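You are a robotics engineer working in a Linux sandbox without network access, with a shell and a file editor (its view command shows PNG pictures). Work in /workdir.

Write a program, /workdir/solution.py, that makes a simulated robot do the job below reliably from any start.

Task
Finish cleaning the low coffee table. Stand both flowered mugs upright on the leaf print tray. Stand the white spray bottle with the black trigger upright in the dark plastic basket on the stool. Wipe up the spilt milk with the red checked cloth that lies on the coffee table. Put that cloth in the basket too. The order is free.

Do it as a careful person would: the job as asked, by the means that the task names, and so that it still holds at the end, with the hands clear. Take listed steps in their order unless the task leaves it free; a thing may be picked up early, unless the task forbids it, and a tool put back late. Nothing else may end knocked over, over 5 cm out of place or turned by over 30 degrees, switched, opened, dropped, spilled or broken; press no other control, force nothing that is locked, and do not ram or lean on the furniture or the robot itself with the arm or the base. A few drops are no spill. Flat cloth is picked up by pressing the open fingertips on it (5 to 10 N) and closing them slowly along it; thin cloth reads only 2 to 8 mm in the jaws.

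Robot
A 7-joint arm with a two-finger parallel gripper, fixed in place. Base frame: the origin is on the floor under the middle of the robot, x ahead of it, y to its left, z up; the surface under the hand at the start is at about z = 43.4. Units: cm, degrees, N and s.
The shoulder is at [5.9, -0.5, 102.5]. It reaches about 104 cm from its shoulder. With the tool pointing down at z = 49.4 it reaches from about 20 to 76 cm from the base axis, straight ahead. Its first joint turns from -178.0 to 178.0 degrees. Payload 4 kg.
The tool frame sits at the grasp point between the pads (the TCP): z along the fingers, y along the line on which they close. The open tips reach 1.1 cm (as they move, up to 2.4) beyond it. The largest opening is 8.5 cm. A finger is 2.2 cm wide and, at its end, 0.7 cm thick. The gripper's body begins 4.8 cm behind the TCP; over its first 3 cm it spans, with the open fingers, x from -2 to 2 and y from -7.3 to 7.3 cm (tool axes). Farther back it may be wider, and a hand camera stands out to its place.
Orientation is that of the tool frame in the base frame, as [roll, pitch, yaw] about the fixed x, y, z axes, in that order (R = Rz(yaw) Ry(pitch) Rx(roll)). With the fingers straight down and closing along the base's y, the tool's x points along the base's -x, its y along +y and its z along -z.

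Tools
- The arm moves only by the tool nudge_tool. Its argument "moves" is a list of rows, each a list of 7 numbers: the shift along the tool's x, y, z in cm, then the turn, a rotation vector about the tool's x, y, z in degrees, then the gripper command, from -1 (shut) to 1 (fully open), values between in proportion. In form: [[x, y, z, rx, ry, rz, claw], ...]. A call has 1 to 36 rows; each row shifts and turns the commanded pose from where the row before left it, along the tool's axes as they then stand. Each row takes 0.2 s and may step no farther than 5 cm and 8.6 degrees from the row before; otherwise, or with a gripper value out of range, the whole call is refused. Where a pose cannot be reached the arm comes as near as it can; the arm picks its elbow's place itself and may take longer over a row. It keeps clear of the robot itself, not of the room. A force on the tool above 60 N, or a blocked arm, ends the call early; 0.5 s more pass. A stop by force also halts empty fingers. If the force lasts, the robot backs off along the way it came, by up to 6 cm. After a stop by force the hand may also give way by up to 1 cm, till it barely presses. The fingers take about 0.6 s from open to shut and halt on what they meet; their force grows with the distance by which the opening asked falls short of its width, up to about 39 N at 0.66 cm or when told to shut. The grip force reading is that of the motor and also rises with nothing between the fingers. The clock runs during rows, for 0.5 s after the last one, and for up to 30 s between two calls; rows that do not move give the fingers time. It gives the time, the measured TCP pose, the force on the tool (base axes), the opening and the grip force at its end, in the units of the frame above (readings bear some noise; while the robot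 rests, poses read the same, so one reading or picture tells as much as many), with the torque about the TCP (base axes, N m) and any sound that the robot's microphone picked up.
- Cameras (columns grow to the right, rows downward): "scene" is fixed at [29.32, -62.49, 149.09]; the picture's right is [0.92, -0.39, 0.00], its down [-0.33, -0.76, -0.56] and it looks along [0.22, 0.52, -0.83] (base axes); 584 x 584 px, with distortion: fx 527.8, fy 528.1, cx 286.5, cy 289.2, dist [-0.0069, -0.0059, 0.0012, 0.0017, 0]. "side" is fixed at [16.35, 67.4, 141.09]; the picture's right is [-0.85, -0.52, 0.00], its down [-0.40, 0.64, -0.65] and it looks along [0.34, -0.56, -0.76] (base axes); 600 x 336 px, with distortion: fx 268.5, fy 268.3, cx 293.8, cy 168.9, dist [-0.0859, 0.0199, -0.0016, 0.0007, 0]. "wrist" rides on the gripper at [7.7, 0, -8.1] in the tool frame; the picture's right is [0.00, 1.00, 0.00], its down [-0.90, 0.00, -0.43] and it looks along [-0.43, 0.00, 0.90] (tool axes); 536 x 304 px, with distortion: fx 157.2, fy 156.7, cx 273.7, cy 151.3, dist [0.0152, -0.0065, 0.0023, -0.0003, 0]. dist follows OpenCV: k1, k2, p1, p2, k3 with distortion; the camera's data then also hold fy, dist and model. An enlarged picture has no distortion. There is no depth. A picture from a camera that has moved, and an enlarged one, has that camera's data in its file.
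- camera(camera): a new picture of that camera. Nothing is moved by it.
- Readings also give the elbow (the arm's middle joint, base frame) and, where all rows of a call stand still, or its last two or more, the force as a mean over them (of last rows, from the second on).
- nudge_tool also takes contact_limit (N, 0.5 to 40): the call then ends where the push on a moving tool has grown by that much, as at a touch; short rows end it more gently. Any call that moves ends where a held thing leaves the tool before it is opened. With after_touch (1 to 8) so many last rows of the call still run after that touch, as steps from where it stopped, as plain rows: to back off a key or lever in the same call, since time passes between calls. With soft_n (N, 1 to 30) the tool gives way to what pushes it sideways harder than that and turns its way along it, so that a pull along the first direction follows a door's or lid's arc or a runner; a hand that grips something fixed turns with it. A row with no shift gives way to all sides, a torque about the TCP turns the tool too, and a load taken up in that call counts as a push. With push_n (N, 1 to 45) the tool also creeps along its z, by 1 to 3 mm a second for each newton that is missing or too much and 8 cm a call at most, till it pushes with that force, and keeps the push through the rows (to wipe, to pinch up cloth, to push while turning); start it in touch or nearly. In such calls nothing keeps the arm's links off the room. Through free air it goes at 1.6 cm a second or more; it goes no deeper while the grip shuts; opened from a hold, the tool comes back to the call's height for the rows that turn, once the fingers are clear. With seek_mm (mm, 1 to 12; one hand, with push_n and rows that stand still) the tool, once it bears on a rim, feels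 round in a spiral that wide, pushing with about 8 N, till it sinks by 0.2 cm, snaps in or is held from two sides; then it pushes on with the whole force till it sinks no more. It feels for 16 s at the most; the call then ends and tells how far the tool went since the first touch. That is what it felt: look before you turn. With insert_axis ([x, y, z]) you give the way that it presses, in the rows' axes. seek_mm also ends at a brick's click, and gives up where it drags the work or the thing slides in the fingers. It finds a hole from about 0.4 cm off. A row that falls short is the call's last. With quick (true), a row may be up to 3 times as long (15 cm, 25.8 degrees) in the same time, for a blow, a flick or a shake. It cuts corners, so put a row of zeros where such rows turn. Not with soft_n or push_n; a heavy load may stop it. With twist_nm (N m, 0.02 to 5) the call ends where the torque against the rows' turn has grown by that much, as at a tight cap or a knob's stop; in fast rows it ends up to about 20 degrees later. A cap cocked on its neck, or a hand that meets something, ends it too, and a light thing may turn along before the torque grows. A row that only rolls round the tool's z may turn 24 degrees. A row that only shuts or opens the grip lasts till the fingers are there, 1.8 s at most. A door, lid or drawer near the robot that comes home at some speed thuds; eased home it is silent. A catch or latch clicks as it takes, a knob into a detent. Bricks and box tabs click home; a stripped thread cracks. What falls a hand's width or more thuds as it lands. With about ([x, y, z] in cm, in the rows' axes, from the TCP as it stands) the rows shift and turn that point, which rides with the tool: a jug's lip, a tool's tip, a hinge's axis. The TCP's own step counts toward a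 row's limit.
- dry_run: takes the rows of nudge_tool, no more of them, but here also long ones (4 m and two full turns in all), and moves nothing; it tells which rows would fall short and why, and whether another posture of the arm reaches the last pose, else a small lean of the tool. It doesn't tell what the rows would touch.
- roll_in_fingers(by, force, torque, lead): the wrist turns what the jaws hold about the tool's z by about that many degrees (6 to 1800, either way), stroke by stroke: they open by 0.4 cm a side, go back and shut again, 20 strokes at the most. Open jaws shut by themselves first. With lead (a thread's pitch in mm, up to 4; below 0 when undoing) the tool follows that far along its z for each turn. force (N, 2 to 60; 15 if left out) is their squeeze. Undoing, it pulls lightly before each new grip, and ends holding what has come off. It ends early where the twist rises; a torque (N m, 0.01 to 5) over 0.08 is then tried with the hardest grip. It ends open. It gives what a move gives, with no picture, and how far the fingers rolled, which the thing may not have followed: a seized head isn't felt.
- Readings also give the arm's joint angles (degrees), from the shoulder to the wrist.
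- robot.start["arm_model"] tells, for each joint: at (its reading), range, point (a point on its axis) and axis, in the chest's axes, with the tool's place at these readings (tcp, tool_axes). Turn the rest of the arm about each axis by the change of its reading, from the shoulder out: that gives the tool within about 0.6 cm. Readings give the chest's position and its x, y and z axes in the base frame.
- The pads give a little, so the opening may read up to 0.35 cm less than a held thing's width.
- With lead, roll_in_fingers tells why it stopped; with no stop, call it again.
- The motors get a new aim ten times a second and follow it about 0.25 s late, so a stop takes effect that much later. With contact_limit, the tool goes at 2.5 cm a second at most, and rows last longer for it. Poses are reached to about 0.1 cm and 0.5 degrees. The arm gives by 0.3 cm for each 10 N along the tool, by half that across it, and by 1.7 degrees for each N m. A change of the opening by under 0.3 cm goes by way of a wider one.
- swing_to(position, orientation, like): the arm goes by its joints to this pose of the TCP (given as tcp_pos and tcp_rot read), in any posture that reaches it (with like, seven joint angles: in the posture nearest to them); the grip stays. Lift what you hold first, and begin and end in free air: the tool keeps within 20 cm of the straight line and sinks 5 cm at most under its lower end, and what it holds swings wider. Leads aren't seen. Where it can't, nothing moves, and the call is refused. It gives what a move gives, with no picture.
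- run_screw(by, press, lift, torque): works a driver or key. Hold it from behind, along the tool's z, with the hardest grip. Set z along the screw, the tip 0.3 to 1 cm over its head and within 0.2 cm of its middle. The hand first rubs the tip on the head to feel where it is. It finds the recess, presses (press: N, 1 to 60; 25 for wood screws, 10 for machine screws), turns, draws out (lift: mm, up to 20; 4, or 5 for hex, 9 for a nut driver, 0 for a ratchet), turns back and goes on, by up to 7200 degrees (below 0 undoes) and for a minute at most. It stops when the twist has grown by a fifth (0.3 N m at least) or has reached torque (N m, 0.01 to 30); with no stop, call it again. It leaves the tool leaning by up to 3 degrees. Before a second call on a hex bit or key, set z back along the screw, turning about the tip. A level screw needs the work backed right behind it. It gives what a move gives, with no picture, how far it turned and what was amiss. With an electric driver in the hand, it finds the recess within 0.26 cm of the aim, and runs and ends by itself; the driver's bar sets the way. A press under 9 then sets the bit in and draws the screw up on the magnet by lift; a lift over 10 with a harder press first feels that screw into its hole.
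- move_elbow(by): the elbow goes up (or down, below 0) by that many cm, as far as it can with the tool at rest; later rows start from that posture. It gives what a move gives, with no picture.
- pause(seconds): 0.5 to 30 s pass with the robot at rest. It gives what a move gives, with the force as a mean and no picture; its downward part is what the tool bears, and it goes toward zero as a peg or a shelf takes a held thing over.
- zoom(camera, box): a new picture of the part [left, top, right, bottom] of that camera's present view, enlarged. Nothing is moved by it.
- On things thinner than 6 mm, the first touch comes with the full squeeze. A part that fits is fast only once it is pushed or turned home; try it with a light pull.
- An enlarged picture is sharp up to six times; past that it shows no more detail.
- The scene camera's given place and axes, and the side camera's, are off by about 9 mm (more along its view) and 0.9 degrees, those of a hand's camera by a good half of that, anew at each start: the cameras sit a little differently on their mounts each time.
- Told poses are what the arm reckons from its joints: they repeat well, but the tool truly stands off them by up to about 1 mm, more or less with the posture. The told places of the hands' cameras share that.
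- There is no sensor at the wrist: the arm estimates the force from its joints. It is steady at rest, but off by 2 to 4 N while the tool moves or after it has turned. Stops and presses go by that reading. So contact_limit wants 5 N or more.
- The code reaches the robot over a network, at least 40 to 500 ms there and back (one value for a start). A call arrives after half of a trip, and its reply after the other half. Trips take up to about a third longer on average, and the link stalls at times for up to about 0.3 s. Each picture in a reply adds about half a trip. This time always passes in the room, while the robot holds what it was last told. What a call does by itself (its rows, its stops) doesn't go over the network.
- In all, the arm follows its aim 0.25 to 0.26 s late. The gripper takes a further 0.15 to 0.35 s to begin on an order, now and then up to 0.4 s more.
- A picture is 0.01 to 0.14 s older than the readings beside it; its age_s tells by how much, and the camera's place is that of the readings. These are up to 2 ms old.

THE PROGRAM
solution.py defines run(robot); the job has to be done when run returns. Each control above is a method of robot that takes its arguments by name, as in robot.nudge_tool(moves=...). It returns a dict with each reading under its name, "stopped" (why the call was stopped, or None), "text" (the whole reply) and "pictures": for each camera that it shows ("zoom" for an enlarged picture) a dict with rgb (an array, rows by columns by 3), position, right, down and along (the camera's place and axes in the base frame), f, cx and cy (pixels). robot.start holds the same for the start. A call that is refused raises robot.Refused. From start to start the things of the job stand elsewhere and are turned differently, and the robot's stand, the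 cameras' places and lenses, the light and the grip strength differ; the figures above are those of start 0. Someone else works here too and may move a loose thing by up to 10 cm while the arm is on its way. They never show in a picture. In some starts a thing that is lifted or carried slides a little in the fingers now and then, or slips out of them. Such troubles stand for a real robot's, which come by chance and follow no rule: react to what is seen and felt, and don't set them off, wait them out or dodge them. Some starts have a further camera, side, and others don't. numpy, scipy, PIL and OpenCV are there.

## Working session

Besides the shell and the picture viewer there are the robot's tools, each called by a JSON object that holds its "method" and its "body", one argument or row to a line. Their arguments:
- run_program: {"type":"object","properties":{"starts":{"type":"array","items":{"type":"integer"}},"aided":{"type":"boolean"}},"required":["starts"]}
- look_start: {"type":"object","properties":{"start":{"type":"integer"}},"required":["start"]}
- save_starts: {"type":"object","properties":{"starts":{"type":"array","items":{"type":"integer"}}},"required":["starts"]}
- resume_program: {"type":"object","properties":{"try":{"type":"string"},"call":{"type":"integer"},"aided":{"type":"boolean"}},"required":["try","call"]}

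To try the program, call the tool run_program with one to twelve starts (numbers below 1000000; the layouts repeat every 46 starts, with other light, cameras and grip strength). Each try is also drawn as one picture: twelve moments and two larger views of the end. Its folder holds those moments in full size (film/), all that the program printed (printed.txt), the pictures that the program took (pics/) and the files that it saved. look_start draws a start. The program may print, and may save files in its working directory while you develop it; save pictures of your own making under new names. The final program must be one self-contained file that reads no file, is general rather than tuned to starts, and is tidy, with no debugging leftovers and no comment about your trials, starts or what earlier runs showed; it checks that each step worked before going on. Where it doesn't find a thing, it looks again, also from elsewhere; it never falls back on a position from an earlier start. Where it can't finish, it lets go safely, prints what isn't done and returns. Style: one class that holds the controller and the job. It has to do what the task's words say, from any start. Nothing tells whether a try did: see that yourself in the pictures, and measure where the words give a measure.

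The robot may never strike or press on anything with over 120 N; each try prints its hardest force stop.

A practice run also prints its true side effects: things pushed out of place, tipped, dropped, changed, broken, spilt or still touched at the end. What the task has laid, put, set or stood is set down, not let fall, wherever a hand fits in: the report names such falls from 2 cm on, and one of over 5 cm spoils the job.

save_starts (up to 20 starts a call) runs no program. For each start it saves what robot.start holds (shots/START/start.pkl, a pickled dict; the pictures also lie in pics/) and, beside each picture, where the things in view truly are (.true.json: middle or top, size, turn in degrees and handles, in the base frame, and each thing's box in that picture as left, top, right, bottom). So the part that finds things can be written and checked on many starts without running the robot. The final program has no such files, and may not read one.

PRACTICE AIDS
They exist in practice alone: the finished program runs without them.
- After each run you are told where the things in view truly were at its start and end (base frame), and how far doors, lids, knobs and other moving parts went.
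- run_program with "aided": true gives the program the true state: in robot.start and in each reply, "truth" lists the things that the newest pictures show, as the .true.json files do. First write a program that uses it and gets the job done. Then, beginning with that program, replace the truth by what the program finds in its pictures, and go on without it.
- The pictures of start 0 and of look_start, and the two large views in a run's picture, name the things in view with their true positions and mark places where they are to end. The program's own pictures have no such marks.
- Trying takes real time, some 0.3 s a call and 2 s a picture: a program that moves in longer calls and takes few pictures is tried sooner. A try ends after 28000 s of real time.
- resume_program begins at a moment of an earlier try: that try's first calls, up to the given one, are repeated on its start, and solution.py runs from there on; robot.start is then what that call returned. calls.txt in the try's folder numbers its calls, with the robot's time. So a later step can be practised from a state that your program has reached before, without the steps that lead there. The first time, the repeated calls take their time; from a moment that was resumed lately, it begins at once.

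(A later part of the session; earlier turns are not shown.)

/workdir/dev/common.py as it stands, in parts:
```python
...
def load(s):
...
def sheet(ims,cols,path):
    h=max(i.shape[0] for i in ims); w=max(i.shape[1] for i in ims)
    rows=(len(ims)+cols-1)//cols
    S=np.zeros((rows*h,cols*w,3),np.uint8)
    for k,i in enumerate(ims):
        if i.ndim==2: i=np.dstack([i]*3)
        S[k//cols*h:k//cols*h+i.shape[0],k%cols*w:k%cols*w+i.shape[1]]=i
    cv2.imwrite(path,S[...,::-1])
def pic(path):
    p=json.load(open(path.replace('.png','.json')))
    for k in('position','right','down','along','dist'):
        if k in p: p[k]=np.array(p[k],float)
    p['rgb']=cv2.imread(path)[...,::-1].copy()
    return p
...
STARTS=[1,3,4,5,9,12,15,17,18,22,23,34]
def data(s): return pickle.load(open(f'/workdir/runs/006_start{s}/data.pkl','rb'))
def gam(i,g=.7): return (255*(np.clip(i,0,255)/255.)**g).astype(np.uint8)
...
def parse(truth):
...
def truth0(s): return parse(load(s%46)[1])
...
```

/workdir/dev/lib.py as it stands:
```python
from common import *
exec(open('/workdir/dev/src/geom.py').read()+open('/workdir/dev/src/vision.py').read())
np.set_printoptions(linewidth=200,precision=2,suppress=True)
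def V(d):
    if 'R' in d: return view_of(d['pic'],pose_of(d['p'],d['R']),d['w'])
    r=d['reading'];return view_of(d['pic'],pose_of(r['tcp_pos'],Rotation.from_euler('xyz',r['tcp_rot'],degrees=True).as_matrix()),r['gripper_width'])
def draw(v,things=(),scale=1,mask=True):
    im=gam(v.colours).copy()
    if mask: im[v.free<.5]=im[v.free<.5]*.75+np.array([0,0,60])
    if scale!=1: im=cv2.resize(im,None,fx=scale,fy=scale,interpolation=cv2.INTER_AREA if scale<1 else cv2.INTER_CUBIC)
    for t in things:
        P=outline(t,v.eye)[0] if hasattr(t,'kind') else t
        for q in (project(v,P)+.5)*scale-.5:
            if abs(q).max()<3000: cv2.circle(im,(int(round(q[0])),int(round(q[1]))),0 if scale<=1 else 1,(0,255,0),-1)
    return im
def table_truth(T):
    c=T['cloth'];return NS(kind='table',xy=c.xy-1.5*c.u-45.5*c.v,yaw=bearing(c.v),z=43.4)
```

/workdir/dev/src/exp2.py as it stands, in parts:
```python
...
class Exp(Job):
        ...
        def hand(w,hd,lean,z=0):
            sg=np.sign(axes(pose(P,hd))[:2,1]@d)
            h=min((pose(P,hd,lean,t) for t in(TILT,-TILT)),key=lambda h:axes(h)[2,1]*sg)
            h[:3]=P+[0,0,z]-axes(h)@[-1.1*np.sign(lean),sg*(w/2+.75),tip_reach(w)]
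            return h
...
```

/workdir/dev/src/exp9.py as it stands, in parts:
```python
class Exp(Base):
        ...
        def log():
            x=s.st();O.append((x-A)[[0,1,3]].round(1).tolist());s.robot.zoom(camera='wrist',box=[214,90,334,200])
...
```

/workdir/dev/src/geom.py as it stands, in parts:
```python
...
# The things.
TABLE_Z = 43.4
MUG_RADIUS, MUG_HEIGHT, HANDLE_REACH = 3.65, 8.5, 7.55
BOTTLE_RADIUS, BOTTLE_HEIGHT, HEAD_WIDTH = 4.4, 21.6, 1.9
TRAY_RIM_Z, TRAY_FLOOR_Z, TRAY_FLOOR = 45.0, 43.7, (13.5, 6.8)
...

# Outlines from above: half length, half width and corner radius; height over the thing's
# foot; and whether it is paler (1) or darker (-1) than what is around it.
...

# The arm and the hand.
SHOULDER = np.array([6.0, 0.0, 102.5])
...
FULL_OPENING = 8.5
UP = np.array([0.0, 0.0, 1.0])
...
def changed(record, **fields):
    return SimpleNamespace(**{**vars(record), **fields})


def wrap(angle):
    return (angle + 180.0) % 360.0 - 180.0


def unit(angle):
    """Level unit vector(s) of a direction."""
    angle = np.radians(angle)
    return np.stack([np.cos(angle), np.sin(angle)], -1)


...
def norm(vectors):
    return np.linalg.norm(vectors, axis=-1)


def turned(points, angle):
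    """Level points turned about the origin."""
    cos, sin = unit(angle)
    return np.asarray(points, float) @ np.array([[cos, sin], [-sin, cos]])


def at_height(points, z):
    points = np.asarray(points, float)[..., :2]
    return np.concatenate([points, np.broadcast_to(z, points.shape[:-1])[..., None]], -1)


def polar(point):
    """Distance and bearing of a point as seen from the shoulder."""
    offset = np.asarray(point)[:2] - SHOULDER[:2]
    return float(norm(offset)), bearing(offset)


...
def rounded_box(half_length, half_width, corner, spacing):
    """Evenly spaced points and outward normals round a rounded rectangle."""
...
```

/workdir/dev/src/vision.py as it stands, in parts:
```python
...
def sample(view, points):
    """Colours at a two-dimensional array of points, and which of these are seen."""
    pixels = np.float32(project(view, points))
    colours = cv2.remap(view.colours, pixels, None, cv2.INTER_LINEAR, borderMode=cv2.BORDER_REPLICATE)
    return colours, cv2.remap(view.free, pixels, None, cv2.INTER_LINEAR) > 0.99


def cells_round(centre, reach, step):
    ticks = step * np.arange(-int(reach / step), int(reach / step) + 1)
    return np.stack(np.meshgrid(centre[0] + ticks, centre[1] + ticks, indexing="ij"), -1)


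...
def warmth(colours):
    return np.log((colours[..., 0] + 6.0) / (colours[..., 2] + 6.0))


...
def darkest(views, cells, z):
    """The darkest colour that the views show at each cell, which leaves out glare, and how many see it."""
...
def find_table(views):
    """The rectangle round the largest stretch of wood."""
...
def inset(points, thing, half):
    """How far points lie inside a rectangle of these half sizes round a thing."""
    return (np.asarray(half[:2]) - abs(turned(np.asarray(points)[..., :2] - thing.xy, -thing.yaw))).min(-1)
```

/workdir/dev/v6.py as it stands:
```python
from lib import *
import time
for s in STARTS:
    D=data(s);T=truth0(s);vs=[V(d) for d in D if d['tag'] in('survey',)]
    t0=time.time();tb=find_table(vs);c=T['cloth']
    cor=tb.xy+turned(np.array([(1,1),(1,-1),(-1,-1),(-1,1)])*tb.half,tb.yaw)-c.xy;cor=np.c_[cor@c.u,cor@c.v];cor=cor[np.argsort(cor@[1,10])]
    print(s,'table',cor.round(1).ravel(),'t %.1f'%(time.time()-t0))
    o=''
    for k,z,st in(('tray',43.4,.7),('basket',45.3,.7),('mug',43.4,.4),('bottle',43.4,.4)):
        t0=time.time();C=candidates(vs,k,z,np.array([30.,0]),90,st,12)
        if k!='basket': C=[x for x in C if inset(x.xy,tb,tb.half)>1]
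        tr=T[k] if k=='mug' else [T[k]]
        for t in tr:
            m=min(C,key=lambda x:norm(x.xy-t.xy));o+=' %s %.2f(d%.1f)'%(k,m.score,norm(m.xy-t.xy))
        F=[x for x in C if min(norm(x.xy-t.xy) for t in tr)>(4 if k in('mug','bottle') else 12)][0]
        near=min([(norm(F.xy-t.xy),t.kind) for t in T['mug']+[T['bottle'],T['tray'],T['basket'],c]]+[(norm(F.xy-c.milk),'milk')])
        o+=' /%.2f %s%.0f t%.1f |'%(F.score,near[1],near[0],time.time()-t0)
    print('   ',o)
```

```bash
cd /workdir/dev; cat >> src/vision.py <<'E'


def white_gains(views, table):
    """Gains that bring the palest things on the table to one fixed white."""
    cells = cells_round(table.xy, 65.0, 0.5)
    colours, count = darkest(views, cells, TABLE_Z)
    colours = colours[(inset(cells, table, table.half) > 3) & (count > 1)]
    return 180.0 / np.median(colours[np.argsort(colours.sum(1))[-700:]], 0)
E
cat > v7.py <<'E'
from lib import *
ims=[];G={}
for s in STARTS:
    D=data(s);T=truth0(s);vs=[V(d) for d in D if d['tag'] in('survey',)];c=T['cloth']
    tb=find_table(vs);g=G[s]=white_gains(vs,tb)
    def col(P,vs=vs,top=1.):
        o=np.concatenate([cc[ss] for cc,ss in (sample(v,P) for v in vs if norm(P[0,0,:2]-v.eye[:2])<60)])*g
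        o=o[np.argsort(-o.sum(1))[:int(len(o)*top)]]
        m=np.median(o,0);return '%3.0f w%5.2f p%5.2f'%(m[1],warmth(m),np.log((m[0]+6)*(m[2]+6)/(m[1]+6)**2))
    ring=lambda xy,r,z:at_height(xy+r*unit(np.arange(0,360,10)),z)[None]
    print('%2d'%s,g,'rim',col(ring(T['mug'][0].xy,3.3,51.9)),'|',col(ring(T['mug'][1].xy,3.3,51.9)),'in',col(ring(T['mug'][0].xy,1.5,51.9)),'bot',col(ring(T['bottle'].xy,2.5,48)),'milk',col(ring(c.milk,2,43.6)),'cloth',col(ring(c.xy,6,43.6)),'tray',col(ring(T['tray'].xy,7,43.7),top=.3),'head',col(ring(T['bottle'].xy,.3,63.5)))
    for t in T['mug']:
        near=sorted(vs,key=lambda v:norm(v.eye[:2]-t.xy))[:3]
        for v in near:
            cc,ss=sample(v,at_height(cells_round(t.xy,10,.15),51.9));ims.append(gam(cc*g*(.5+.5*ss[...,None])))
    t=T['bottle'];near=sorted(vs,key=lambda v:norm(v.eye[:2]-t.xy))[:3]
    for z in(49,63.5):
        for v in near:
            cc,ss=sample(v,at_height(cells_round(t.xy,10,.15),z));ims.append(gam(cc*g*(.5+.5*ss[...,None])))
sheet(ims,12,'a.png');pickle.dump(G,open('gains.pkl','wb'))
E
python3 v7.py
```

```text
 1 [1.13 1.19 1.17] rim 144 w 0.15 p-0.20 | 150 w 0.16 p-0.21 in 104 w 0.20 p-0.26 bot 171 w-0.08 p-0.07 milk 197 w-0.03 p-0.09 cloth  88 w 0.27 p 0.31 tray 187 w-0.07 p 0.03 head   4 w-0.06 p-0.06
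 3 [1.25 1.27 1.26] rim 155 w 0.16 p-0.18 | 148 w 0.15 p-0.17 in  96 w 0.27 p-0.25 bot 143 w-0.08 p-0.06 milk 181 w 0.00 p-0.10 cloth  76 w 0.33 p 0.29 tray 184 w-0.03 p 0.01 head  13 w 0.32 p-0.19
 4 [1.09 1.12 1.1 ] rim 152 w 0.15 p-0.17 | 146 w 0.15 p-0.19 in  86 w 0.21 p-0.26 bot 175 w-0.11 p-0.05 milk 190 w 0.00 p-0.10 cloth  82 w 0.30 p 0.29 tray 187 w-0.03 p 0.02 head  27 w-0.24 p-0.12
 5 [1.1 1.2 1.2] rim 122 w 0.23 p-0.25 | 136 w 0.20 p-0.22 in  83 w 0.33 p-0.30 bot 153 w-0.07 p-0.10 milk 178 w 0.03 p-0.12 cloth  69 w 0.37 p 0.28 tray 200 w-0.02 p-0.00 head  17 w-0.04 p-0.08
 9 [1.09 1.13 1.12] rim 157 w 0.16 p-0.16 | 127 w 0.15 p-0.17 in 115 w 0.20 p-0.21 bot 139 w-0.09 p-0.07 milk 175 w-0.02 p-0.08 cloth  74 w 0.29 p 0.31 tray 188 w-0.06 p 0.03 head  16 w-0.25 p-0.07
12 [1.12 1.14 1.08] rim 165 w 0.18 p-0.17 | 155 w 0.19 p-0.18 in 100 w 0.28 p-0.22 bot 146 w-0.05 p-0.08 milk 176 w 0.01 p-0.09 cloth  71 w 0.31 p 0.30 tray 196 w-0.02 p 0.02 head  19 w-0.10 p-0.05
15 [0.84 0.95 0.98] rim 134 w 0.17 p-0.18 | 139 w 0.16 p-0.19 in  99 w 0.26 p-0.25 bot 140 w-0.11 p-0.08 milk 162 w-0.01 p-0.09 cloth  76 w 0.29 p 0.28 tray 178 w-0.04 p 0.01 head  27 w-0.03 p-0.00
17 [1.08 1.13 1.15] rim 139 w 0.23 p-0.15 | 136 w 0.19 p-0.09 in  85 w 0.24 p-0.21 bot 157 w-0.08 p-0.04 milk 186 w 0.02 p-0.04 cloth  75 w 0.34 p 0.34 tray 202 w-0.02 p 0.06 head  31 w-0.08 p-0.02
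18 [1.13 1.25 1.35] rim 143 w 0.13 p-0.14 | 113 w 0.25 p-0.05 in  86 w 0.18 p-0.18 bot 147 w-0.15 p 0.00 milk 178 w-0.08 p-0.02 cloth  71 w 0.26 p 0.39 tray 205 w-0.12 p 0.11 head   5 w 0.02 p 0.05
22 [0.98 1.01 0.92] rim 164 w 0.18 p-0.18 | 142 w 0.19 p-0.18 in  91 w 0.24 p-0.25 bot 140 w-0.07 p-0.10 milk 165 w 0.02 p-0.10 cloth  62 w 0.32 p 0.32 tray 182 w-0.01 p 0.00 head  32 w-0.21 p-0.10
23 [1.02 1.07 1.07] rim 139 w 0.15 p-0.18 | 119 w 0.19 p-0.15 in  99 w 0.25 p-0.26 bot 136 w-0.05 p-0.06 milk 166 w 0.01 p-0.10 cloth  57 w 0.34 p 0.30 tray 205 w-0.05 p-0.02 head  16 w 0.03 p-0.00
34 [1.03 1.09 1.08] rim 167 w 0.13 p-0.18 | 176 w 0.14 p-0.18 in  95 w 0.20 p-0.28 bot 161 w-0.11 p-0.09 milk 178 w-0.02 p-0.11 cloth  78 w 0.29 p 0.31 tray 186 w-0.05 p 0.02 head  36 w-0.21 p-0.07
```

View /workdir/dev/a.png

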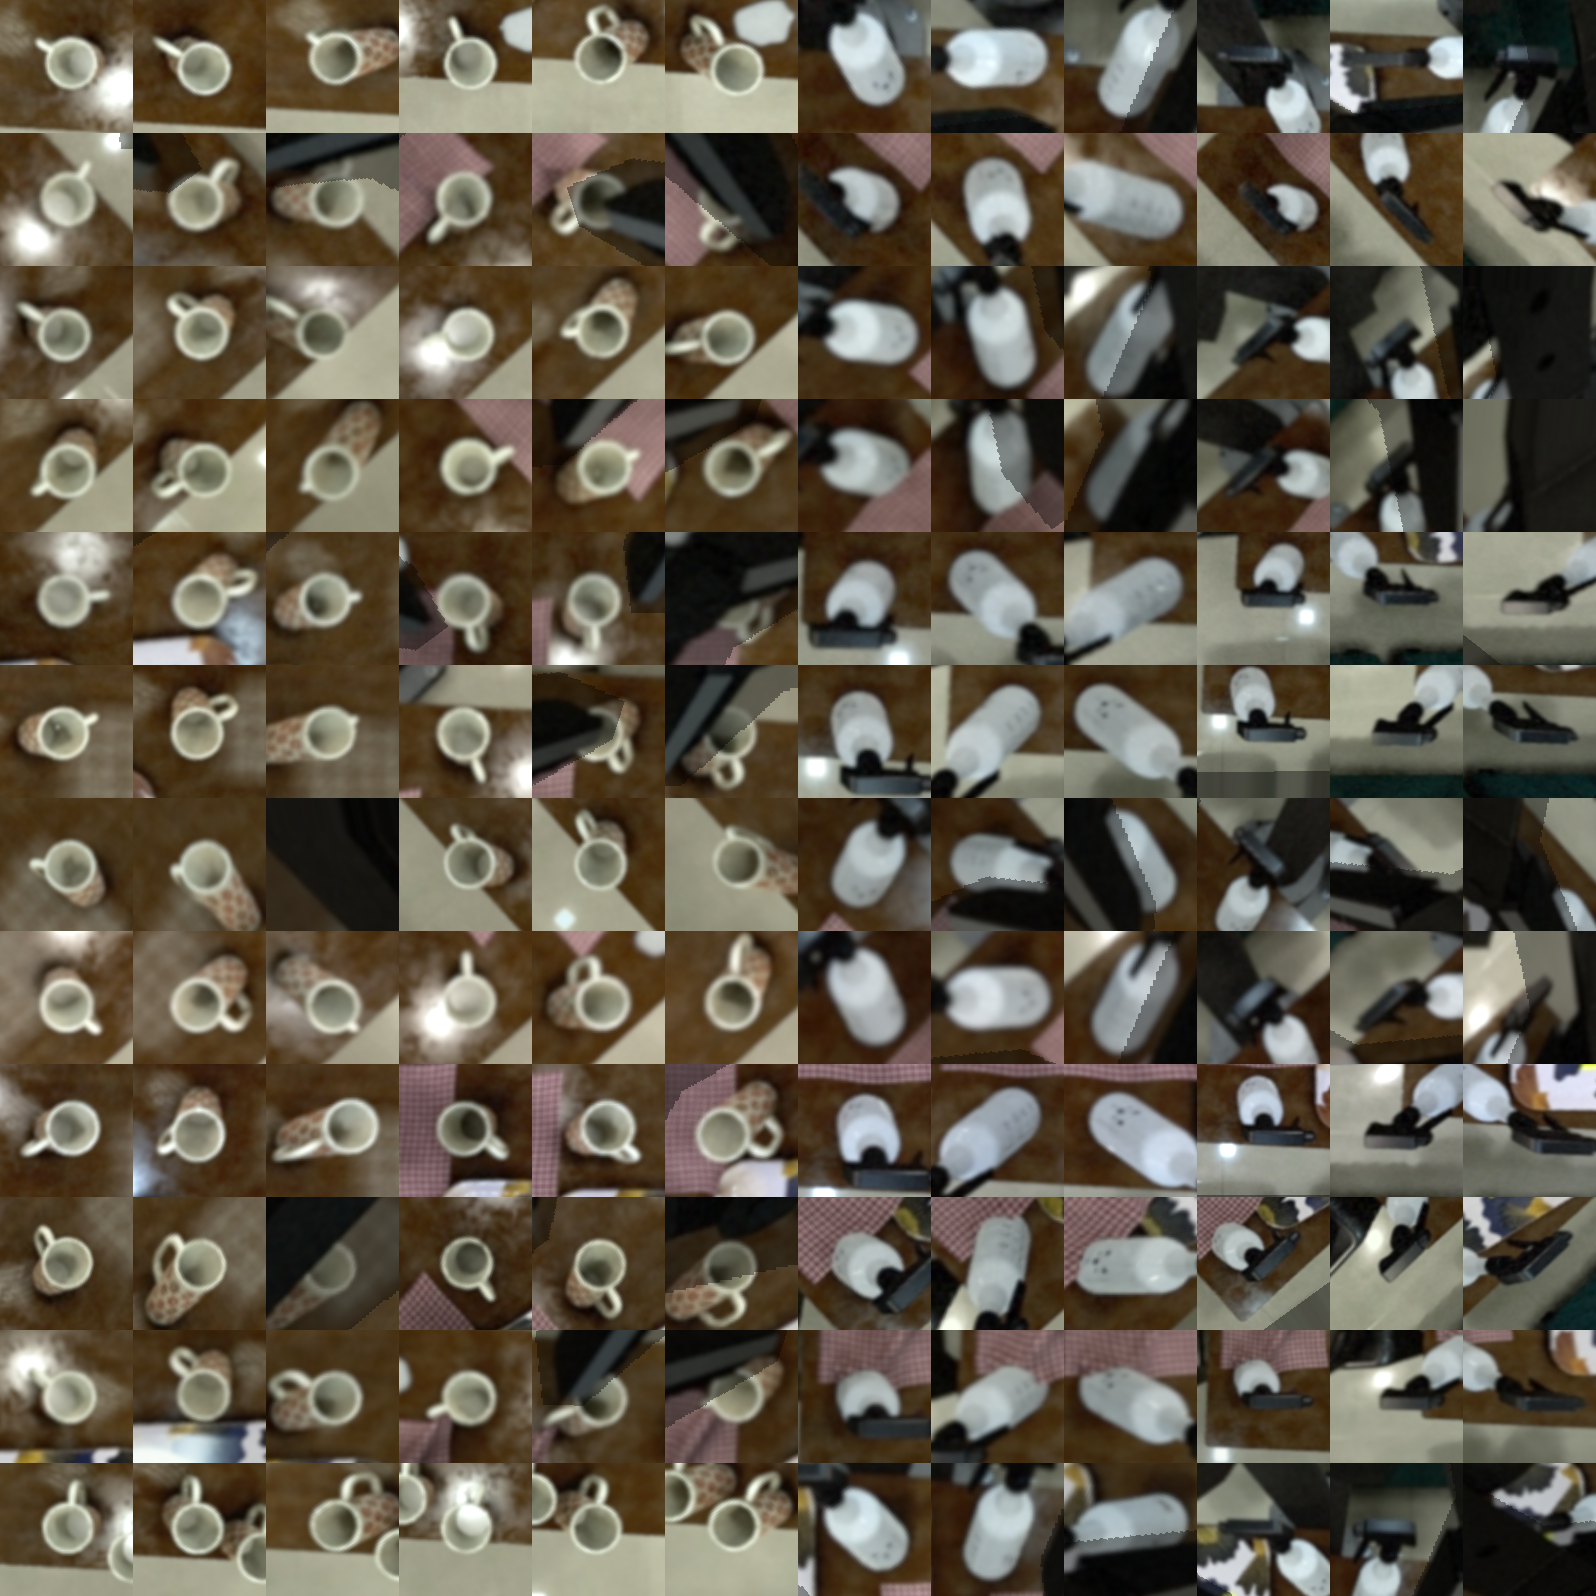

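```bash
cd /workdir/dev; cat > src/vision.py <<'E'


# ---------------------------------------------------------------- pictures

def view_of(picture, hand, opening):
    """A picture of the hand's camera, with the part that the fingers hide marked."""
    view = SimpleNamespace(
        eye=np.array(picture["position"], float),
        axes=np.stack([picture[name] for name in ("right", "down", "along")], 1),
        focal=np.array([picture["f"], picture.get("fy", picture["f"])]),
        middle=np.array([picture["cx"], picture["cy"]]),
        lens=picture.get("dist", np.zeros(5)),
        colours=cv2.GaussianBlur(np.float32(picture["rgb"]), (0, 0), 0.6),
        free=np.ones(picture["rgb"].shape[:2], np.float32))
    half, tip = opening / 2, 2.6 - 1.3 * (opening / FULL_OPENING) ** 2
    pad = [(1.3, half - 0.2, tip), (1.3, half + 1.0, tip), (1.3, half - 0.2, tip - 5), (1.3, half + 1.6, tip - 4)]
    link = [(2.0, half, tip - 4.2), (2.0, half + 2.6, tip - 5.4), (2.0, 0.0, -7.0), (2.0, 6.5, -8.0)]
    for part in (pad, link):
        for side in (1, -1):
            corners = np.array([(front * x, side * y, z) for x, y, z in part for front in (1, -1)])
            hide(view, hand[:3] + corners @ axes(hand).T)
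    return view


def project(view, points):
    local = (np.asarray(points) - view.eye) @ view.axes
    depth = np.maximum(local[..., 2], 0.05 * norm(local))
    x, y = local[..., 0] / depth, local[..., 1] / depth
    k1, k2, p1, p2, k3 = view.lens
    square = np.minimum(x * x + y * y, 4.0)
    scale = 1 + square * (k1 + square * (k2 + square * k3)) + 2 * (p1 * y + p2 * x)
    return np.stack([x * scale + p2 * square, y * scale + p1 * square], -1) * view.focal + view.middle


def hide(view, corners):
    """Mark what lies behind a convex body as unseen."""
    cv2.fillConvexPoly(view.free, cv2.convexHull(np.int32(project(view, corners).round())), 0.0)


def sample(view, points):
    """Colours at a two-dimensional array of points, and which of these are seen."""
    pixels = np.float32(project(view, points))
    colours = cv2.remap(view.colours, pixels, None, cv2.INTER_LINEAR, borderMode=cv2.BORDER_REPLICATE)
    return colours, cv2.remap(view.free, pixels, None, cv2.INTER_LINEAR) > 0.99


def cells_round(centre, reach, step):
    ticks = step * np.arange(-int(reach / step), int(reach / step) + 1)
    return np.stack(np.meshgrid(centre[0] + ticks, centre[1] + ticks, indexing="ij"), -1)


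def mean_of(views, cells, z, measure):
    """A measure of the colours on a level plane, averaged over views, the steepest counting most."""
    points = at_height(cells, z)
    total, weights = 0.0, 0.02
    for view in views:
        colours, seen = sample(view, points)
        weight = cv2.erode(np.uint8(seen), np.ones((5, 5))) * ((view.eye[2] - z) / norm(points - view.eye)) ** 4
        total, weights = total + np.atleast_3d(measure(colours)) * weight[..., None], weights + weight
    return np.float32(total / weights[..., None]).squeeze()


def darkest(views, cells, z):
    """The darkest colour that views show at each cell, which leaves out glare, and how many see it."""
    points = at_height(cells, z)
    colours, seen = map(np.array, zip(*(sample(view, points) for view in views)))
    seen &= np.array([norm(cells - view.eye[:2]) < 1.6 * (view.eye[2] - z) for view in views])
    choice = np.where(seen, colours[..., 2], np.inf).argmin(0)
    return np.take_along_axis(colours, choice[None, ..., None], 0)[0], seen.sum(0)


def patches(mask):
    """The connected parts of a mask, the largest first."""
    labels, count = ndimage.label(mask)
    return sorted((labels == k + 1 for k in range(count)), key=np.sum, reverse=True)


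# ---------------------------------------------------------------- colours

def warmth(colours):
    return np.log((colours[..., 0] + 6.0) / (colours[..., 2] + 6.0))


def pinkness(colours):
    return np.log((colours[..., 0] + 6.0) * (colours[..., 2] + 6.0) / (colours[..., 1] + 6.0) ** 2)


def is_white(colours):
    return (colours[..., 2] > 85) & (warmth(colours) < 0.09)


def is_black(colours):
    return (colours.max(-1) < 60) & (abs(colours[..., 0] - colours[..., 2]) < 13)


def is_wood(colours):
    return (warmth(colours) > 0.55) & (colours[..., 0] > 22)


def white_gains(views, table):
    """Gains that bring the palest things on the table to one fixed white."""
    cells = cells_round(table.xy, 65.0, 0.5)
    colours, count = darkest(views, cells, TABLE_Z)
    colours = colours[(inset(cells, table, table.half) > 3) & (count > 1)]
    return np.float32(180.0 / np.median(colours[np.argsort(colours.sum(1))[-700:]], 0))


# ---------------------------------------------------------------- finding things

def find_table(views):
    """The rectangle round the largest stretch of wood."""
    cells = cells_round((45.0, 0.0), 100.0, 0.5)
    wood = mean_of(views, cells, TABLE_Z, lambda colours: is_wood(cv2.blur(colours, (3, 3)))) > 0.6
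    parts = patches(ndimage.binary_opening(wood, np.ones((5, 5))))
    if not parts or parts[0].sum() < 4000:
        return None
    centre, size, yaw = cv2.minAreaRect(np.float32(cells[parts[0]]))
    return SimpleNamespace(xy=np.array(centre), yaw=yaw, half=np.array(size) / 2)


def edge_directions(colours):
    """Directions in which a picture gets paler; short where it hardly does."""
    slope = np.stack(np.gradient(cv2.GaussianBlur(np.log(colours[..., 2] + 12), (0, 0), 1.0)), -1)
    return slope / (norm(slope)[..., None] + 0.08)


def box_scores(views, kind, z, cells, step):
    """How well the tray or the basket fits at each cell, and at which turn."""
    shape = SHAPES[kind]
    field = mean_of(views, cells, z + shape.rise, edge_directions)
    points, normals = rounded_box(*shape.box, step / 2)
    half = int(norm(points).max() / step) + 1
    yaws, scores = np.arange(0.0, 180.0, 3.0), []
    for yaw in yaws:
        kernel = np.zeros((2 * half + 1, 2 * half + 1, 2), np.float32)
        rows, columns = np.int32((turned(points, yaw) / step).round() + half).T
        np.add.at(kernel, (rows, columns), -shape.contrast * turned(normals, yaw) / len(points))
        scores.append(sum(cv2.filter2D(field[..., k], -1, kernel[..., k]) for k in (0, 1)))
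    filling = mean_of(views, cells, z + shape.rise, is_white if shape.contrast > 0 else is_black)
    filling = ndimage.uniform_filter(filling, int(2 * shape.box[1] / step))
    return np.max(scores, 0) * np.minimum(filling / shape.filled, 1.0), yaws[np.argmax(scores, 0)]


def mug_scores(views, z, cells, step):
    """How well a thin bright ring of a mug's size fits round each cell."""
    def ring(colours):
        shade = cv2.GaussianBlur(colours[..., 1], (0, 0), 0.12 / step)
        total = 0.0
        for way in unit(np.arange(0, 360, 15)):
            inner, rim, outer = (np.roll(shade, -np.int32((way * (MUG_RADIUS + out) / step).round()), (0, 1))
                                 for out in (-0.95, -0.2, 0.55))
            total = total + ((rim - np.maximum(inner, outer)) / 16).clip(-0.3, 1.0) / 24
        return ndimage.maximum_filter(total, 3) * 0.9 + total * 0.1
    return mean_of(views, cells, z + MUG_HEIGHT, ring)


def bottle_scores(views, z, cells, step):
    """How well a white body under a black head fits at each cell."""
    levels = [(2.0, is_white, 6.0), (9.0, is_white, 6.0), (16.5, is_black, 2.5), (19.5, is_black, 1.5)]
    shares = [ndimage.uniform_filter(mean_of(views, cells, z + rise, colour), int(size / step))
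              for rise, colour, size in levels]
    return np.sqrt(np.prod(shares, 0).clip(0))


def candidates(views, kind, z, centre, reach, count=1):
    """The places round a centre at which a thing standing at height z fits best."""
    shape = SHAPES[kind]
    cells = cells_round(centre, reach + shape.box[0] + 1, shape.step)
    if kind in ("tray", "basket"):
        scores, yaws = box_scores(views, kind, z, cells, shape.step)
    else:
        scores = (mug_scores if kind == "mug" else bottle_scores)(views, z, cells, shape.step)
        yaws = np.zeros_like(scores)
    scores, found = np.where(norm(cells - centre) <= reach, scores, -1.0), []
    for _ in range(count):
        at = np.unravel_index(scores.argmax(), scores.shape)
        found.append(SimpleNamespace(kind=kind, xy=cells[at], yaw=yaws[at], z=z, score=scores[at]))
        scores[norm(cells - cells[at]) < 1.5 * shape.box[1]] = -1.0
    return found


def outline(thing, eye):
    """Points and outward normals of the edge that a thing shows to an eye above it."""
    shape = SHAPES[thing.kind]
    points, normals = (turned(part, thing.yaw) for part in rounded_box(*shape.box, 0.2 + shape.box[0] / 40))
    points = at_height(thing.xy + points, thing.z + shape.rise)
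    if thing.kind == "bottle":
        foot = at_height(thing.xy + BOTTLE_RADIUS * normals, thing.z + 1.0)
        upper, lower = (((p - eye)[:, :2] * normals).sum(1) / (eye[2] - p[:, 2]) for p in (points, foot))
        points = np.where((lower > upper)[:, None], foot, points)
    return points, normals


def edges_near(view, thing, reach):
    """The outline in a view: points, normals, how far out the edge shows, and where it is clear."""
    points, normals = outline(thing, view.eye)
    offsets = np.linspace(-reach, reach, 61)
    colours, seen = sample(view, points[:, None] + offsets[:, None] * at_height(normals, 0.0)[:, None])
    fall = -SHAPES[thing.kind].contrast * ndimage.gaussian_filter1d(np.sqrt(colours[..., 1]), 3.0, order=1)
    best = (fall * (1 - 0.5 * (offsets / reach) ** 2)).argmax(1)
    seen = seen.all(1)
    return points[seen], normals[seen], offsets[best][seen], fall.max(1)[seen] > 0.05


def fitted(thing, views, reaches=(1.2, 0.7, 0.5)):
    """The thing, moved onto the edges, with how much larger it looks and the share of its outline borne out."""
    for reach in reaches:
        points, normals, offsets, clear = map(np.concatenate, zip(*(edges_near(v, thing, reach) for v in views)))
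        if clear.sum() < 12:
            return changed(thing, support=0.0, growth=0.0)
        lever = (turned(points[:, :2] - thing.xy, 90) * normals).sum(1)
        slopes, shift = np.c_[normals, np.radians(lever), np.ones(len(lever))], np.zeros(4)
        for tolerance in reach * np.array([1.0, 0.5, 0.3, 0.2, 0.2]):
            weighted = slopes.T * clear / (1 + ((offsets - slopes @ shift) / tolerance) ** 2) ** 2
            shift = np.linalg.solve(weighted @ slopes + np.diag([0.05, 0.05, 0.01, 2.0]), weighted @ offsets)
        borne_out = clear & (abs(offsets - slopes @ shift) < 0.3 * reach)
        thing = changed(thing, xy=thing.xy + shift[:2], yaw=thing.yaw + shift[2],
                        growth=shift[3], support=borne_out.mean())
    return thing
E
python3 - <<'E'
p='/workdir/dev/src/geom.py';s=open(p).read()
a=s.index('# Outlines from above');b=s.index('# The arm and the hand')
s=s[:a]+'''# Outlines from above. box: half length, half width and corner radius; rise: height over the
# thing's foot; contrast: paler (1) or darker (-1) than what is round it; step: grid of the
# search; filled: share of the inside that is white (if paler) or black (if darker).
SHAPES = {
    "tray": SimpleNamespace(box=(17.5, 10.0, 5.5), rise=1.6, contrast=1, step=0.7, filled=0.2),
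    "basket": SimpleNamespace(box=(13.2, 9.8, 2.5), rise=11.2, contrast=-1, step=0.7, filled=0.6),
    "mug": SimpleNamespace(box=(MUG_RADIUS,) * 3, rise=MUG_HEIGHT, contrast=1, step=0.25),
    "bottle": SimpleNamespace(box=(3.9,) * 3, rise=10.0, contrast=1, step=0.4),
}

'''+s[b:]
s=s.replace('''def polar(point):''','''def inset(points, thing, half):
    """How far points lie inside a rectangle of these half sizes round a thing."""
    return (np.asarray(half[:2]) - abs(turned(np.asarray(points)[..., :2] - thing.xy, -thing.yaw))).min(-1)


def polar(point):''')
open(p,'w').write(s)
E
sed -i 's/c=T\[.cloth.\]$/c=T["cloth"];g=white_gains(vs,tb);vs=[changed(v,colours=v.colours*g) for v in vs]/; s/np.array(\[30.,0\]),90,st,12/tb.xy if k!="basket" else np.array([30.,0]),65 if k!="basket" else 90,12/' v6.py; python3 v6.py
```

```text
1 table [ -31.6 -106.2   27.  -106.6  -30.8   14.7   27.8   14.3] t 0.2
     tray 0.66(d1.4) /0.26 tray17 t0.4 | basket 0.52(d0.5) /0.31 bottle16 t0.9 | mug 0.73(d0.6) mug 0.67(d0.8) /0.27 tray14 t0.4 | bottle 0.95(d0.8) /0.48 tray9 t0.4 |
3 table [ -32.2 -107.7   27.9 -107.4  -32.4  -61.6   27.7  -61.3] t 0.2Traceback (most recent call last):
  File "/workdir/dev/v6.py", line 14, in <module>
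    m=min(C,key=lambda x:norm(x.xy-t.xy));o+=' %s %.2f(d%.1f)'%(k,m.score,norm(m.xy-t.xy))
ValueError: min() iterable argument is empty
```

```bash
cd /workdir/dev; python3 - <<'E'
p='src/vision.py';s=open(p).read()
a=s.index('def white_gains');b=s.index('# ---------------------------------------------------------------- finding')
s=s[:a]+'''def colour_gains(views):
    """Gains that bring the floor, the commonest pale thing in sight, to its proper colour."""
    colours = np.concatenate([view.colours[::3, ::3].reshape(-1, 3) for view in views])
    level = np.percentile(colours[:, 1], 90)
    pale = colours[colours[:, 1] > 0.6 * level]
    return np.float32(FLOOR_COLOUR / np.median(pale / pale[:, 1:2], 0) / level)


'''+s[b:]
open(p,'w').write(s)
p='src/geom.py';s=open(p).read()
s=s.replace('TABLE_Z = 43.4\n','TABLE_Z = 43.4\nFLOOR_COLOUR = np.array([162.0, 156.0, 131.0])\n')
open(p,'w').write(s)
E
sed -i 's/tb=find_table(vs);g=G\[s\]=white_gains(vs,tb)/g=G[s]=colour_gains(vs)/' v7.py; python3 v7.py
```

```text
 1 [1.01 1.01 1.  ] rim 120 w 0.18 p-0.14 | 128 w 0.20 p-0.17 in  88 w 0.24 p-0.22 bot 146 w-0.04 p-0.02 milk 168 w 0.01 p-0.04 cloth  75 w 0.30 p 0.35 tray 162 w-0.02 p 0.06 head  15 w 0.48 p-0.17
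 3 [1.27 1.26 1.29] rim 153 w 0.16 p-0.11 | 147 w 0.15 p-0.11 in  94 w 0.26 p-0.19 bot 142 w-0.08 p-0.00 milk 180 w-0.00 p-0.04 cloth  75 w 0.32 p 0.37 tray 183 w-0.03 p 0.07 head  12 w 0.31 p-0.08
 4 [1.11 1.09 1.1 ] rim 151 w 0.16 p-0.12 | 143 w 0.17 p-0.13 in  83 w 0.22 p-0.20 bot 171 w-0.10 p 0.00 milk 186 w 0.01 p-0.04 cloth  80 w 0.31 p 0.36 tray 183 w-0.02 p 0.07 head  27 w-0.23 p-0.08
 5 [1.17 1.24 1.31] rim 125 w 0.20 p-0.16 | 141 w 0.19 p-0.13 in  85 w 0.30 p-0.22 bot 158 w-0.10 p-0.01 milk 183 w-0.00 p-0.03 cloth  71 w 0.34 p 0.36 tray 206 w-0.05 p 0.08 head  18 w-0.06 p-0.02
 9 [1.15 1.15 1.17] rim 162 w 0.16 p-0.12 | 130 w 0.17 p-0.12 in 118 w 0.21 p-0.16 bot 142 w-0.08 p-0.02 milk 179 w-0.01 p-0.03 cloth  76 w 0.31 p 0.35 tray 192 w-0.04 p 0.08 head  16 w-0.24 p-0.02
12 [1.2  1.19 1.18] rim 174 w 0.15 p-0.10 | 164 w 0.15 p-0.11 in 104 w 0.26 p-0.15 bot 152 w-0.08 p-0.01 milk 184 w-0.01 p-0.03 cloth  74 w 0.30 p 0.36 tray 206 w-0.05 p 0.08 head  20 w-0.11 p-0.04
15 [0.92 1.   1.05] rim 142 w 0.19 p-0.13 | 147 w 0.18 p-0.13 in 105 w 0.29 p-0.19 bot 148 w-0.09 p-0.03 milk 170 w 0.01 p-0.04 cloth  80 w 0.32 p 0.34 tray 188 w-0.02 p 0.07 head  28 w-0.02 p 0.05
17 [1.02 1.07 1.1 ] rim 131 w 0.22 p-0.15 | 130 w 0.18 p-0.09 in  80 w 0.22 p-0.20 bot 149 w-0.09 p-0.03 milk 176 w 0.00 p-0.03 cloth  71 w 0.33 p 0.34 tray 191 w-0.03 p 0.07 head  30 w-0.09 p 0.00
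18 [1.14 1.23 1.28] rim 141 w 0.19 p-0.15 | 112 w 0.31 p-0.06 in  85 w 0.23 p-0.19 bot 145 w-0.09 p-0.02 milk 175 w-0.02 p-0.04 cloth  70 w 0.33 p 0.37 tray 202 w-0.06 p 0.09 head   5 w 0.05 p 0.04
22 [1.1  1.11 1.06] rim 183 w 0.16 p-0.12 | 161 w 0.17 p-0.14 in  99 w 0.22 p-0.18 bot 154 w-0.09 p-0.03 milk 181 w 0.00 p-0.04 cloth  67 w 0.31 p 0.39 tray 201 w-0.02 p 0.07 head  35 w-0.25 p-0.02
23 [1.21 1.25 1.3 ] rim 165 w 0.14 p-0.14 | 142 w 0.18 p-0.10 in 116 w 0.24 p-0.20 bot 159 w-0.08 p 0.01 milk 194 w-0.01 p-0.03 cloth  66 w 0.33 p 0.37 tray 241 w-0.08 p 0.04 head  18 w-0.00 p 0.05
34 [1.04 1.06 1.07] rim 162 w 0.16 p-0.11 | 173 w 0.17 p-0.10 in  91 w 0.22 p-0.21 bot 155 w-0.09 p-0.02 milk 172 w 0.00 p-0.04 cloth  75 w 0.32 p 0.37 tray 180 w-0.03 p 0.08 head  36 w-0.18 p-0.01
```

```bash
cd /workdir/dev; sed -i 's/(warmth(colours) > 0.55) & (colours\[..., 0\] > 22)/(warmth(colours) > 0.45) \& (colours[..., 0] > 24)/; s/is_wood(cv2.blur(colours, (3, 3)))) > 0.6/is_wood(cv2.blur(colours, (3, 3)))) > 0.5/' src/vision.py
sed -i 's/t0=time.time();tb=find_table(vs);c=T\["cloth"\];g=white_gains(vs,tb);vs=\[changed(v,colours=v.colours\*g) for v in vs\]/t0=time.time();g=colour_gains(vs);vs=[changed(v,colours=v.colours*g) for v in vs];tb=find_table(vs);c=T["cloth"]/' v6.py; python3 v6.py
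```

```text
1 table [ -31.7 -106.6   28.2 -106.5  -31.7   15.6   28.1   15.6] t 0.2
     tray 0.67(d1.1) /0.25 tray16 t0.5 | basket 0.52(d0.5) /0.31 bottle16 t1.1 | mug 0.74(d0.6) mug 0.66(d0.9) /0.24 tray14 t0.5 | bottle 0.95(d1.0) /0.46 tray9 t0.4 |
3 table [-32.4 -59.6  28.2 -60.7 -31.1  16.8  29.6  15.7] t 0.1
     tray 0.46(d1.0) /0.39 tray15 t0.5 | basket 0.59(d2.5) /0.34 mug82 t1.1 | mug 0.79(d0.1) mug 0.92(d0.3) /0.18 mug7 t0.5 | bottle 0.86(d0.4) /0.36 milk2 t0.4 |
4 table [ -32.8 -106.8   26.7 -108.   -30.2   15.7   29.3   14.4] t 0.1
     tray 0.73(d0.4) /0.34 tray16 t0.4 | basket 0.69(d1.3) /0.44 basket16 t1.0 | mug 0.74(d0.2) mug 0.51(d0.5) /0.25 tray14 t0.4 | bottle 0.95(d0.8) /0.38 tray6 t0.3 |
5 table [ -34.1 -107.6   26.5 -109.4  -30.4   15.9   30.2   14.1] t 0.1
     tray 0.63(d0.5) /0.27 tray16 t0.4 | basket 0.55(d0.9) /0.32 tray41 t0.9 | mug 0.78(d1.0) mug 0.92(d0.7) /0.17 mug7 t0.4 | bottle 0.92(d0.3) /0.61 tray10 t0.3 |
9 table [ -32.1 -104.2   27.2 -105.4  -29.8   16.4   29.5   15.3] t 0.1
     tray 0.54(d0.7) /0.31 bottle11 t0.4 | basket 0.52(d0.7) /0.29 milk31 t0.9 | mug 0.72(d0.4) mug 0.92(d0.5) /0.34 mug7 t0.4 | bottle 0.90(d0.3) /0.29 tray16 t0.3 |
12 table [-32.4 -90.3  27.8 -90.9 -31.4  14.9  28.9  14.4] t 0.1
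     tray 0.70(d1.0) /0.27 tray15 t0.4 | basket 0.48(d1.5) /0.36 basket16 t1.0 | mug 0.95(d0.5) mug 0.98(d0.6) /0.16 mug7 t0.4 | bottle 0.92(d0.6) /0.35 tray9 t0.3 |
15 table [ -33.  -104.7   26.5 -105.9  -30.5   15.5   29.    14.3] t 0.1
     tray 0.75(d0.7) /0.27 mug15 t0.4 | basket 0.55(d0.5) /0.33 bottle55 t0.9 | mug 0.95(d0.9) mug 0.91(d0.5) /0.26 tray11 t0.5 | bottle 0.93(d0.5) /0.56 tray9 t0.4 |
17 table [ -35.8 -107.3   27.6 -108.6  -33.3   15.8   30.1   14.5] t 0.2
     tray 0.52(d1.0) /0.35 tray15 t0.6 | basket 0.73(d0.8) /0.31 bottle41 t1.4 | mug 0.94(d1.1) mug 0.73(d1.0) /0.20 tray14 t0.6 | bottle 0.95(d0.8) /0.50 tray11 t0.4 |
18 table [-33.1 -95.3  29.1 -95.9 -32.   14.8  30.2  14.2] t 0.1
     tray 0.52(d1.1) /0.32 bottle8 t0.4 | basket 0.42(d4.5) /0.30 basket13 t0.9 | mug 0.54(d0.5) mug 0.42(d0.4) /0.26 mug6 t0.4 | bottle 0.82(d0.5) /0.43 milk1 t0.3 |
22 table [ -32.7 -100.2   27.3 -101.1  -30.8   15.    29.2   14. ] t 0.1
     tray 0.59(d0.4) /0.32 tray16 t0.4 | basket 0.49(d1.4) /0.27 milk30 t1.1 | mug 0.96(d0.1) mug 0.92(d0.4) /0.21 tray14 t0.5 | bottle 0.87(d0.3) /0.29 tray8 t0.4 |
23 table [-27.9 -91.6  33.6 -88.1 -33.9  13.6  27.6  17.1] t 0.1
     tray 0.75(d1.1) /0.34 tray15 t0.5 | basket 0.46(d0.6) /0.28 milk46 t1.1 | mug 0.95(d0.6) mug 0.82(d0.5) /0.17 mug7 t0.5 | bottle 0.82(d0.7) /0.36 tray8 t0.4 |
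34 table [ -32.5 -106.2   26.5 -107.5  -29.9   14.8   29.2   13.5] t 0.1
     tray 0.64(d0.7) /0.30 tray16 t0.5 | basket 0.50(d0.6) /0.36 tray74 t1.1 | mug 0.86(d0.4) mug 0.67(d0.2) /0.22 tray15 t0.5 | bottle 0.95(d0.5) /0.58 tray10 t0.4 |
```

```bash
cd /workdir/dev; python3 - <<'E'
p='src/vision.py';s=open(p).read()
s=s.replace('''    parts = patches(ndimage.binary_opening(wood, np.ones((5, 5))))
    if not parts or parts[0].sum() < 4000:
        return None
    centre, size, yaw = cv2.minAreaRect(np.float32(cells[parts[0]]))''','''    parts = [part for part in patches(ndimage.binary_opening(wood, np.ones((5, 5)))) if part.sum() > 2000]
    if not parts:
        return None
    centre, size, yaw = cv2.minAreaRect(np.float32(cells[np.any(parts, 0)]))''')
s=s.replace('"""The rectangle round the largest stretch of wood."""','"""The rectangle round the large stretches of wood."""')
s+='''

def camera_shift(views, mug):
    """How far the camera sits off its told place, in its own axes, from views of one mug's
    rim from different sides; None if they don't agree."""
    rows, sides = [], []
    for view in views:
        rim = fitted(candidates([view], "mug", mug.z, mug.xy, 4.0)[0], [view])
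        if rim.support < 0.6:
            return None
        sight = at_height(rim.xy, mug.z + MUG_HEIGHT) - view.eye
        rows.append(np.c_[np.eye(3)[:, :2], -view.axes])
        sides.append(view.eye + sight * MUG_RADIUS / (MUG_RADIUS + rim.growth) - UP * (mug.z + MUG_HEIGHT))
    rows, sides = np.vstack(rows), np.concatenate(sides)
    solution = np.linalg.lstsq(rows, sides, rcond=None)[0]
    return solution[2:] if abs(rows @ solution - sides).max() < 0.35 else None


def handle_direction(views, mug):
    """The direction in which a cream-coloured bar stands out from the rim."""
    angles = np.arange(0.0, 360.0, 2.0)
    scores = 0.0
    for view in views:
        strips = []
        for across in (-1.15, 0.0, 1.15):
            bar = np.array([(out, across, rise) for out, rise in ((4.6, 7.4), (5.2, 7.5), (5.8, 7.4), (6.4, 7.0), (6.9, 6.2))])
            points = np.array([at_height(mug.xy + turned(bar[:, :2], a), mug.z + bar[:, 2]) for a in angles])
            colours, seen = sample(view, points)
            strips.append(colours @ [-1.2, 3.4, -1.2])
        scores = scores + ((strips[1] - np.maximum(strips[0], strips[2])).clip(-20, 60) * seen).mean(1)
    return angles[ndimage.gaussian_filter1d(scores, 2.0, mode="wrap").argmax()]


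def nozzle_direction(views, bottle):
    """The direction in which the longer end of the bottle's dark head points."""
    angles = np.arange(0.0, 360.0, 1.0)
    scores = 0.0
    for view in views:
        strips = []
        for across in (-1.5, -0.6, 0.6, 1.5):
            bar = np.array([(out, across) for out in np.arange(-3.0, 6.1, 0.3)])
            colours, seen = sample(view, at_height([bottle.xy + turned(bar, a) for a in angles], bottle.z + 20.6))
            red, green, blue = np.moveaxis(colours, -1, 0)
            strips.append(((110 - green) / 40).clip(0, 1) * ((16 - red + blue) / 12).clip(0, 1) * seen)
        scores = scores + (strips[1] + strips[2] - 0.7 * (strips[0] + strips[3])).mean(1)
    return angles[ndimage.gaussian_filter1d(scores, 3.0, mode="wrap").argmax()]
'''
open(p,'w').write(s)
E
cat >> lib.py <<'E'
def fix(v,g,e=np.zeros(3)): return changed(v,colours=v.colours*g,eye=v.eye+v.axes@e)
E
cat > v8.py <<'E'
from lib import *
G=pickle.load(open('gains.pkl','rb'));E={};ims=[]
for s in STARTS:
    D=data(s);T=truth0(s);g=G[s]
    vs=[fix(V(d),g) for d in D if d['tag']=='cal'];m=min(T['mug'],key=lambda m:norm(m.xy-vs[1].eye[:2]))
    e=E[s]=camera_shift(vs,m);o='%2d %s'%(s,e)
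    if e is None: print(o);continue
    for d in D:
        k={'cal':'mug'}.get(d['tag'],d['tag'])
        if k not in SHAPES: continue
        v=fix(V(d),g,e);TT=parse(d['truth']);t=min(TT['mug'],key=lambda m:norm(m.xy-v.eye[:2])) if k=='mug' else TT[k]
        c=candidates([v],k,45.3 if k=='basket' else 43.4,t.xy+[3,2],13)[0];f=fitted(c,[v],(2,1.2,.7,.5) if k!='mug' else (.7,.5))
        if k=='mug': f.yaw=handle_direction([v],f)
        if k=='bottle': f.yaw=nozzle_direction([v],f)
        dy=wrap(f.yaw-t.yaw) if k in('mug','bottle') else wrap(2*(f.yaw-t.yaw))/2
        if d['tag']!='cal' or 'mug' not in o: o+=' |%s s%.2f u%.2f %s g%.2f y%.0f'%(k[:3],c.score,f.support,turned(f.xy-t.xy,-t.yaw).round(2),f.growth,dy)
        if k in('bottle','basket') : ims.append(draw(v,[f],.75))
    print(o)
pickle.dump(E,open('err.pkl','wb'));sheet(ims,4,'a.png')
E
python3 v8.py
```

```text
 1 [ 0.52 -0.62  0.91] |mug s0.77 u0.88 [0.13 0.01] g0.01 y-1 |mug s0.87 u1.00 [ 0.14 -0.03] g0.02 y1 |tra s0.66 u0.89 [-0.05 -0.  ] g-0.33 y-1 |bot s0.77 u0.71 [-0.35  0.06] g-0.06 y-1 |bas s0.73 u0.64 [ 0.04 -0.83] g-0.29 y-1
 3 [-0.14 -0.31  2.15] |mug s0.97 u1.00 [ 0.04 -0.04] g0.02 y0 |mug s0.90 u1.00 [ 0.16 -0.01] g0.03 y0 |tra s0.63 u0.74 [-0.35 -0.09] g-0.17 y0 |bot s0.30 u0.79 [ 0.03 -0.12] g-0.07 y0 |bas s0.69 u0.67 [-0.04  0.72] g-0.38 y1
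 4 [0.02 0.24 0.7 ] |mug s0.81 u0.90 [ 0.   -0.03] g0.00 y0 |mug s0.86 u0.91 [ 0.12 -0.07] g0.02 y0 |tra s0.63 u0.79 [-0.03  0.08] g-0.28 y-0 |bot s0.73 u0.66 [-0.13  0.34] g-0.05 y-1 |bas s0.64 u0.45 [1.7  1.15] g0.15 y-1
 5 [ 0.29 -0.16  2.06] |mug s0.63 u0.99 [ 0.06 -0.08] g0.02 y0 |mug s0.85 u0.87 [0.12 0.04] g0.03 y-1 |tra s0.65 u0.75 [0.18 0.17] g-0.19 y-0 |bot s0.39 u0.74 [-0.12  0.07] g-0.06 y-1 |bas s0.63 u0.64 [-0.06 -0.04] g-0.34 y0
 9 [-0.36 -0.29  0.63] |mug s0.85 u1.00 [0.29 0.05] g0.02 y0 |mug s0.63 u1.00 [0.16 0.08] g0.01 y-1 |tra s0.57 u0.69 [-0.16 -0.21] g-0.24 y-0 |bot s0.37 u0.79 [-0.17 -0.12] g-0.08 y-1 |bas s0.63 u0.79 [ 0.16 -0.91] g-0.36 y1
12 [-0.45 -0.18  0.89] |mug s0.78 u0.96 [ 0.14 -0.08] g0.01 y1 |mug s0.77 u0.88 [ 0.03 -0.05] g0.02 y1 |tra s0.67 u0.88 [-0.13 -0.02] g-0.31 y-1 |bot s0.37 u0.80 [-0.08 -0.  ] g-0.09 y-1 |bas s0.70 u0.54 [0.49 0.34] g-0.06 y-1
15 [ 0.02 -0.45  0.8 ] |mug s0.89 u1.00 [-0.12 -0.  ] g0.01 y-1 |mug s0.82 u0.88 [-0.06 -0.11] g0.01 y1 |tra s0.66 u0.85 [-0.2  -0.08] g-0.28 y-0 |bot s0.56 u0.76 [-0.1 -0. ] g-0.06 y-1 |bas s0.72 u0.44 [ 0.15 -0.43] g-0.28 y4
17 [-0.01  0.23  2.04] |mug s0.74 u0.90 [0.12 0.09] g0.02 y0 |mug s0.80 u0.94 [ 0.01 -0.05] g0.02 y0 |tra s0.58 u0.75 [0.28 0.08] g-0.17 y-0 |bot s0.72 u0.65 [-0.01  0.34] g-0.05 y-2 |bas s0.67 u0.59 [-0.71  0.67] g0.17 y-0
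18 [ 0.15 -0.82  2.55] |mug s0.98 u1.00 [0.1  0.04] g0.02 y0 |mug s0.87 u0.88 [0.02 0.05] g0.03 y1 |tra s0.61 u0.70 [-0.04  0.04] g-0.21 y-0 |bot s0.33 u0.79 [ 0.09 -0.06] g-0.09 y0 |bas s0.70 u0.70 [-0.17  0.05] g-0.34 y-1
22 [ 0.01 -0.11  0.67] |mug s0.90 u1.00 [-0.   -0.12] g0.01 y0 |mug s0.79 u0.95 [0.1  0.11] g0.00 y1 |tra s0.57 u0.73 [-0.18 -0.05] g-0.25 y0 |bot s0.30 u0.72 [-0.07  0.  ] g-0.12 y0 |bas s0.70 u0.73 [ 0.09 -0.09] g-0.35 y0
23 [0.26 0.1  1.21] |mug s0.98 u1.00 [ 0.07 -0.  ] g0.01 y0 |mug s0.71 u0.88 [0.09 0.1 ] g0.01 y0 |tra s0.67 u0.82 [-0.07  0.08] g-0.29 y0 |bot s0.37 u0.76 [ 0.04 -0.09] g-0.10 y0 |bas s0.67 u0.53 [-0.17  0.42] g-0.34 y-2
34 [-0.17 -0.21  0.38] |mug s0.80 u0.85 [ 0.08 -0.1 ] g-0.00 y1 |mug s0.84 u0.88 [ 0.1  -0.14] g0.01 y-1 |tra s0.63 u0.75 [0.33 0.09] g-0.22 y-0 |bot s0.72 u0.66 [-0.18  0.07] g-0.07 y-1 |bas s0.61 u0.53 [ 0.53 -0.58] g0.07 y-0
```

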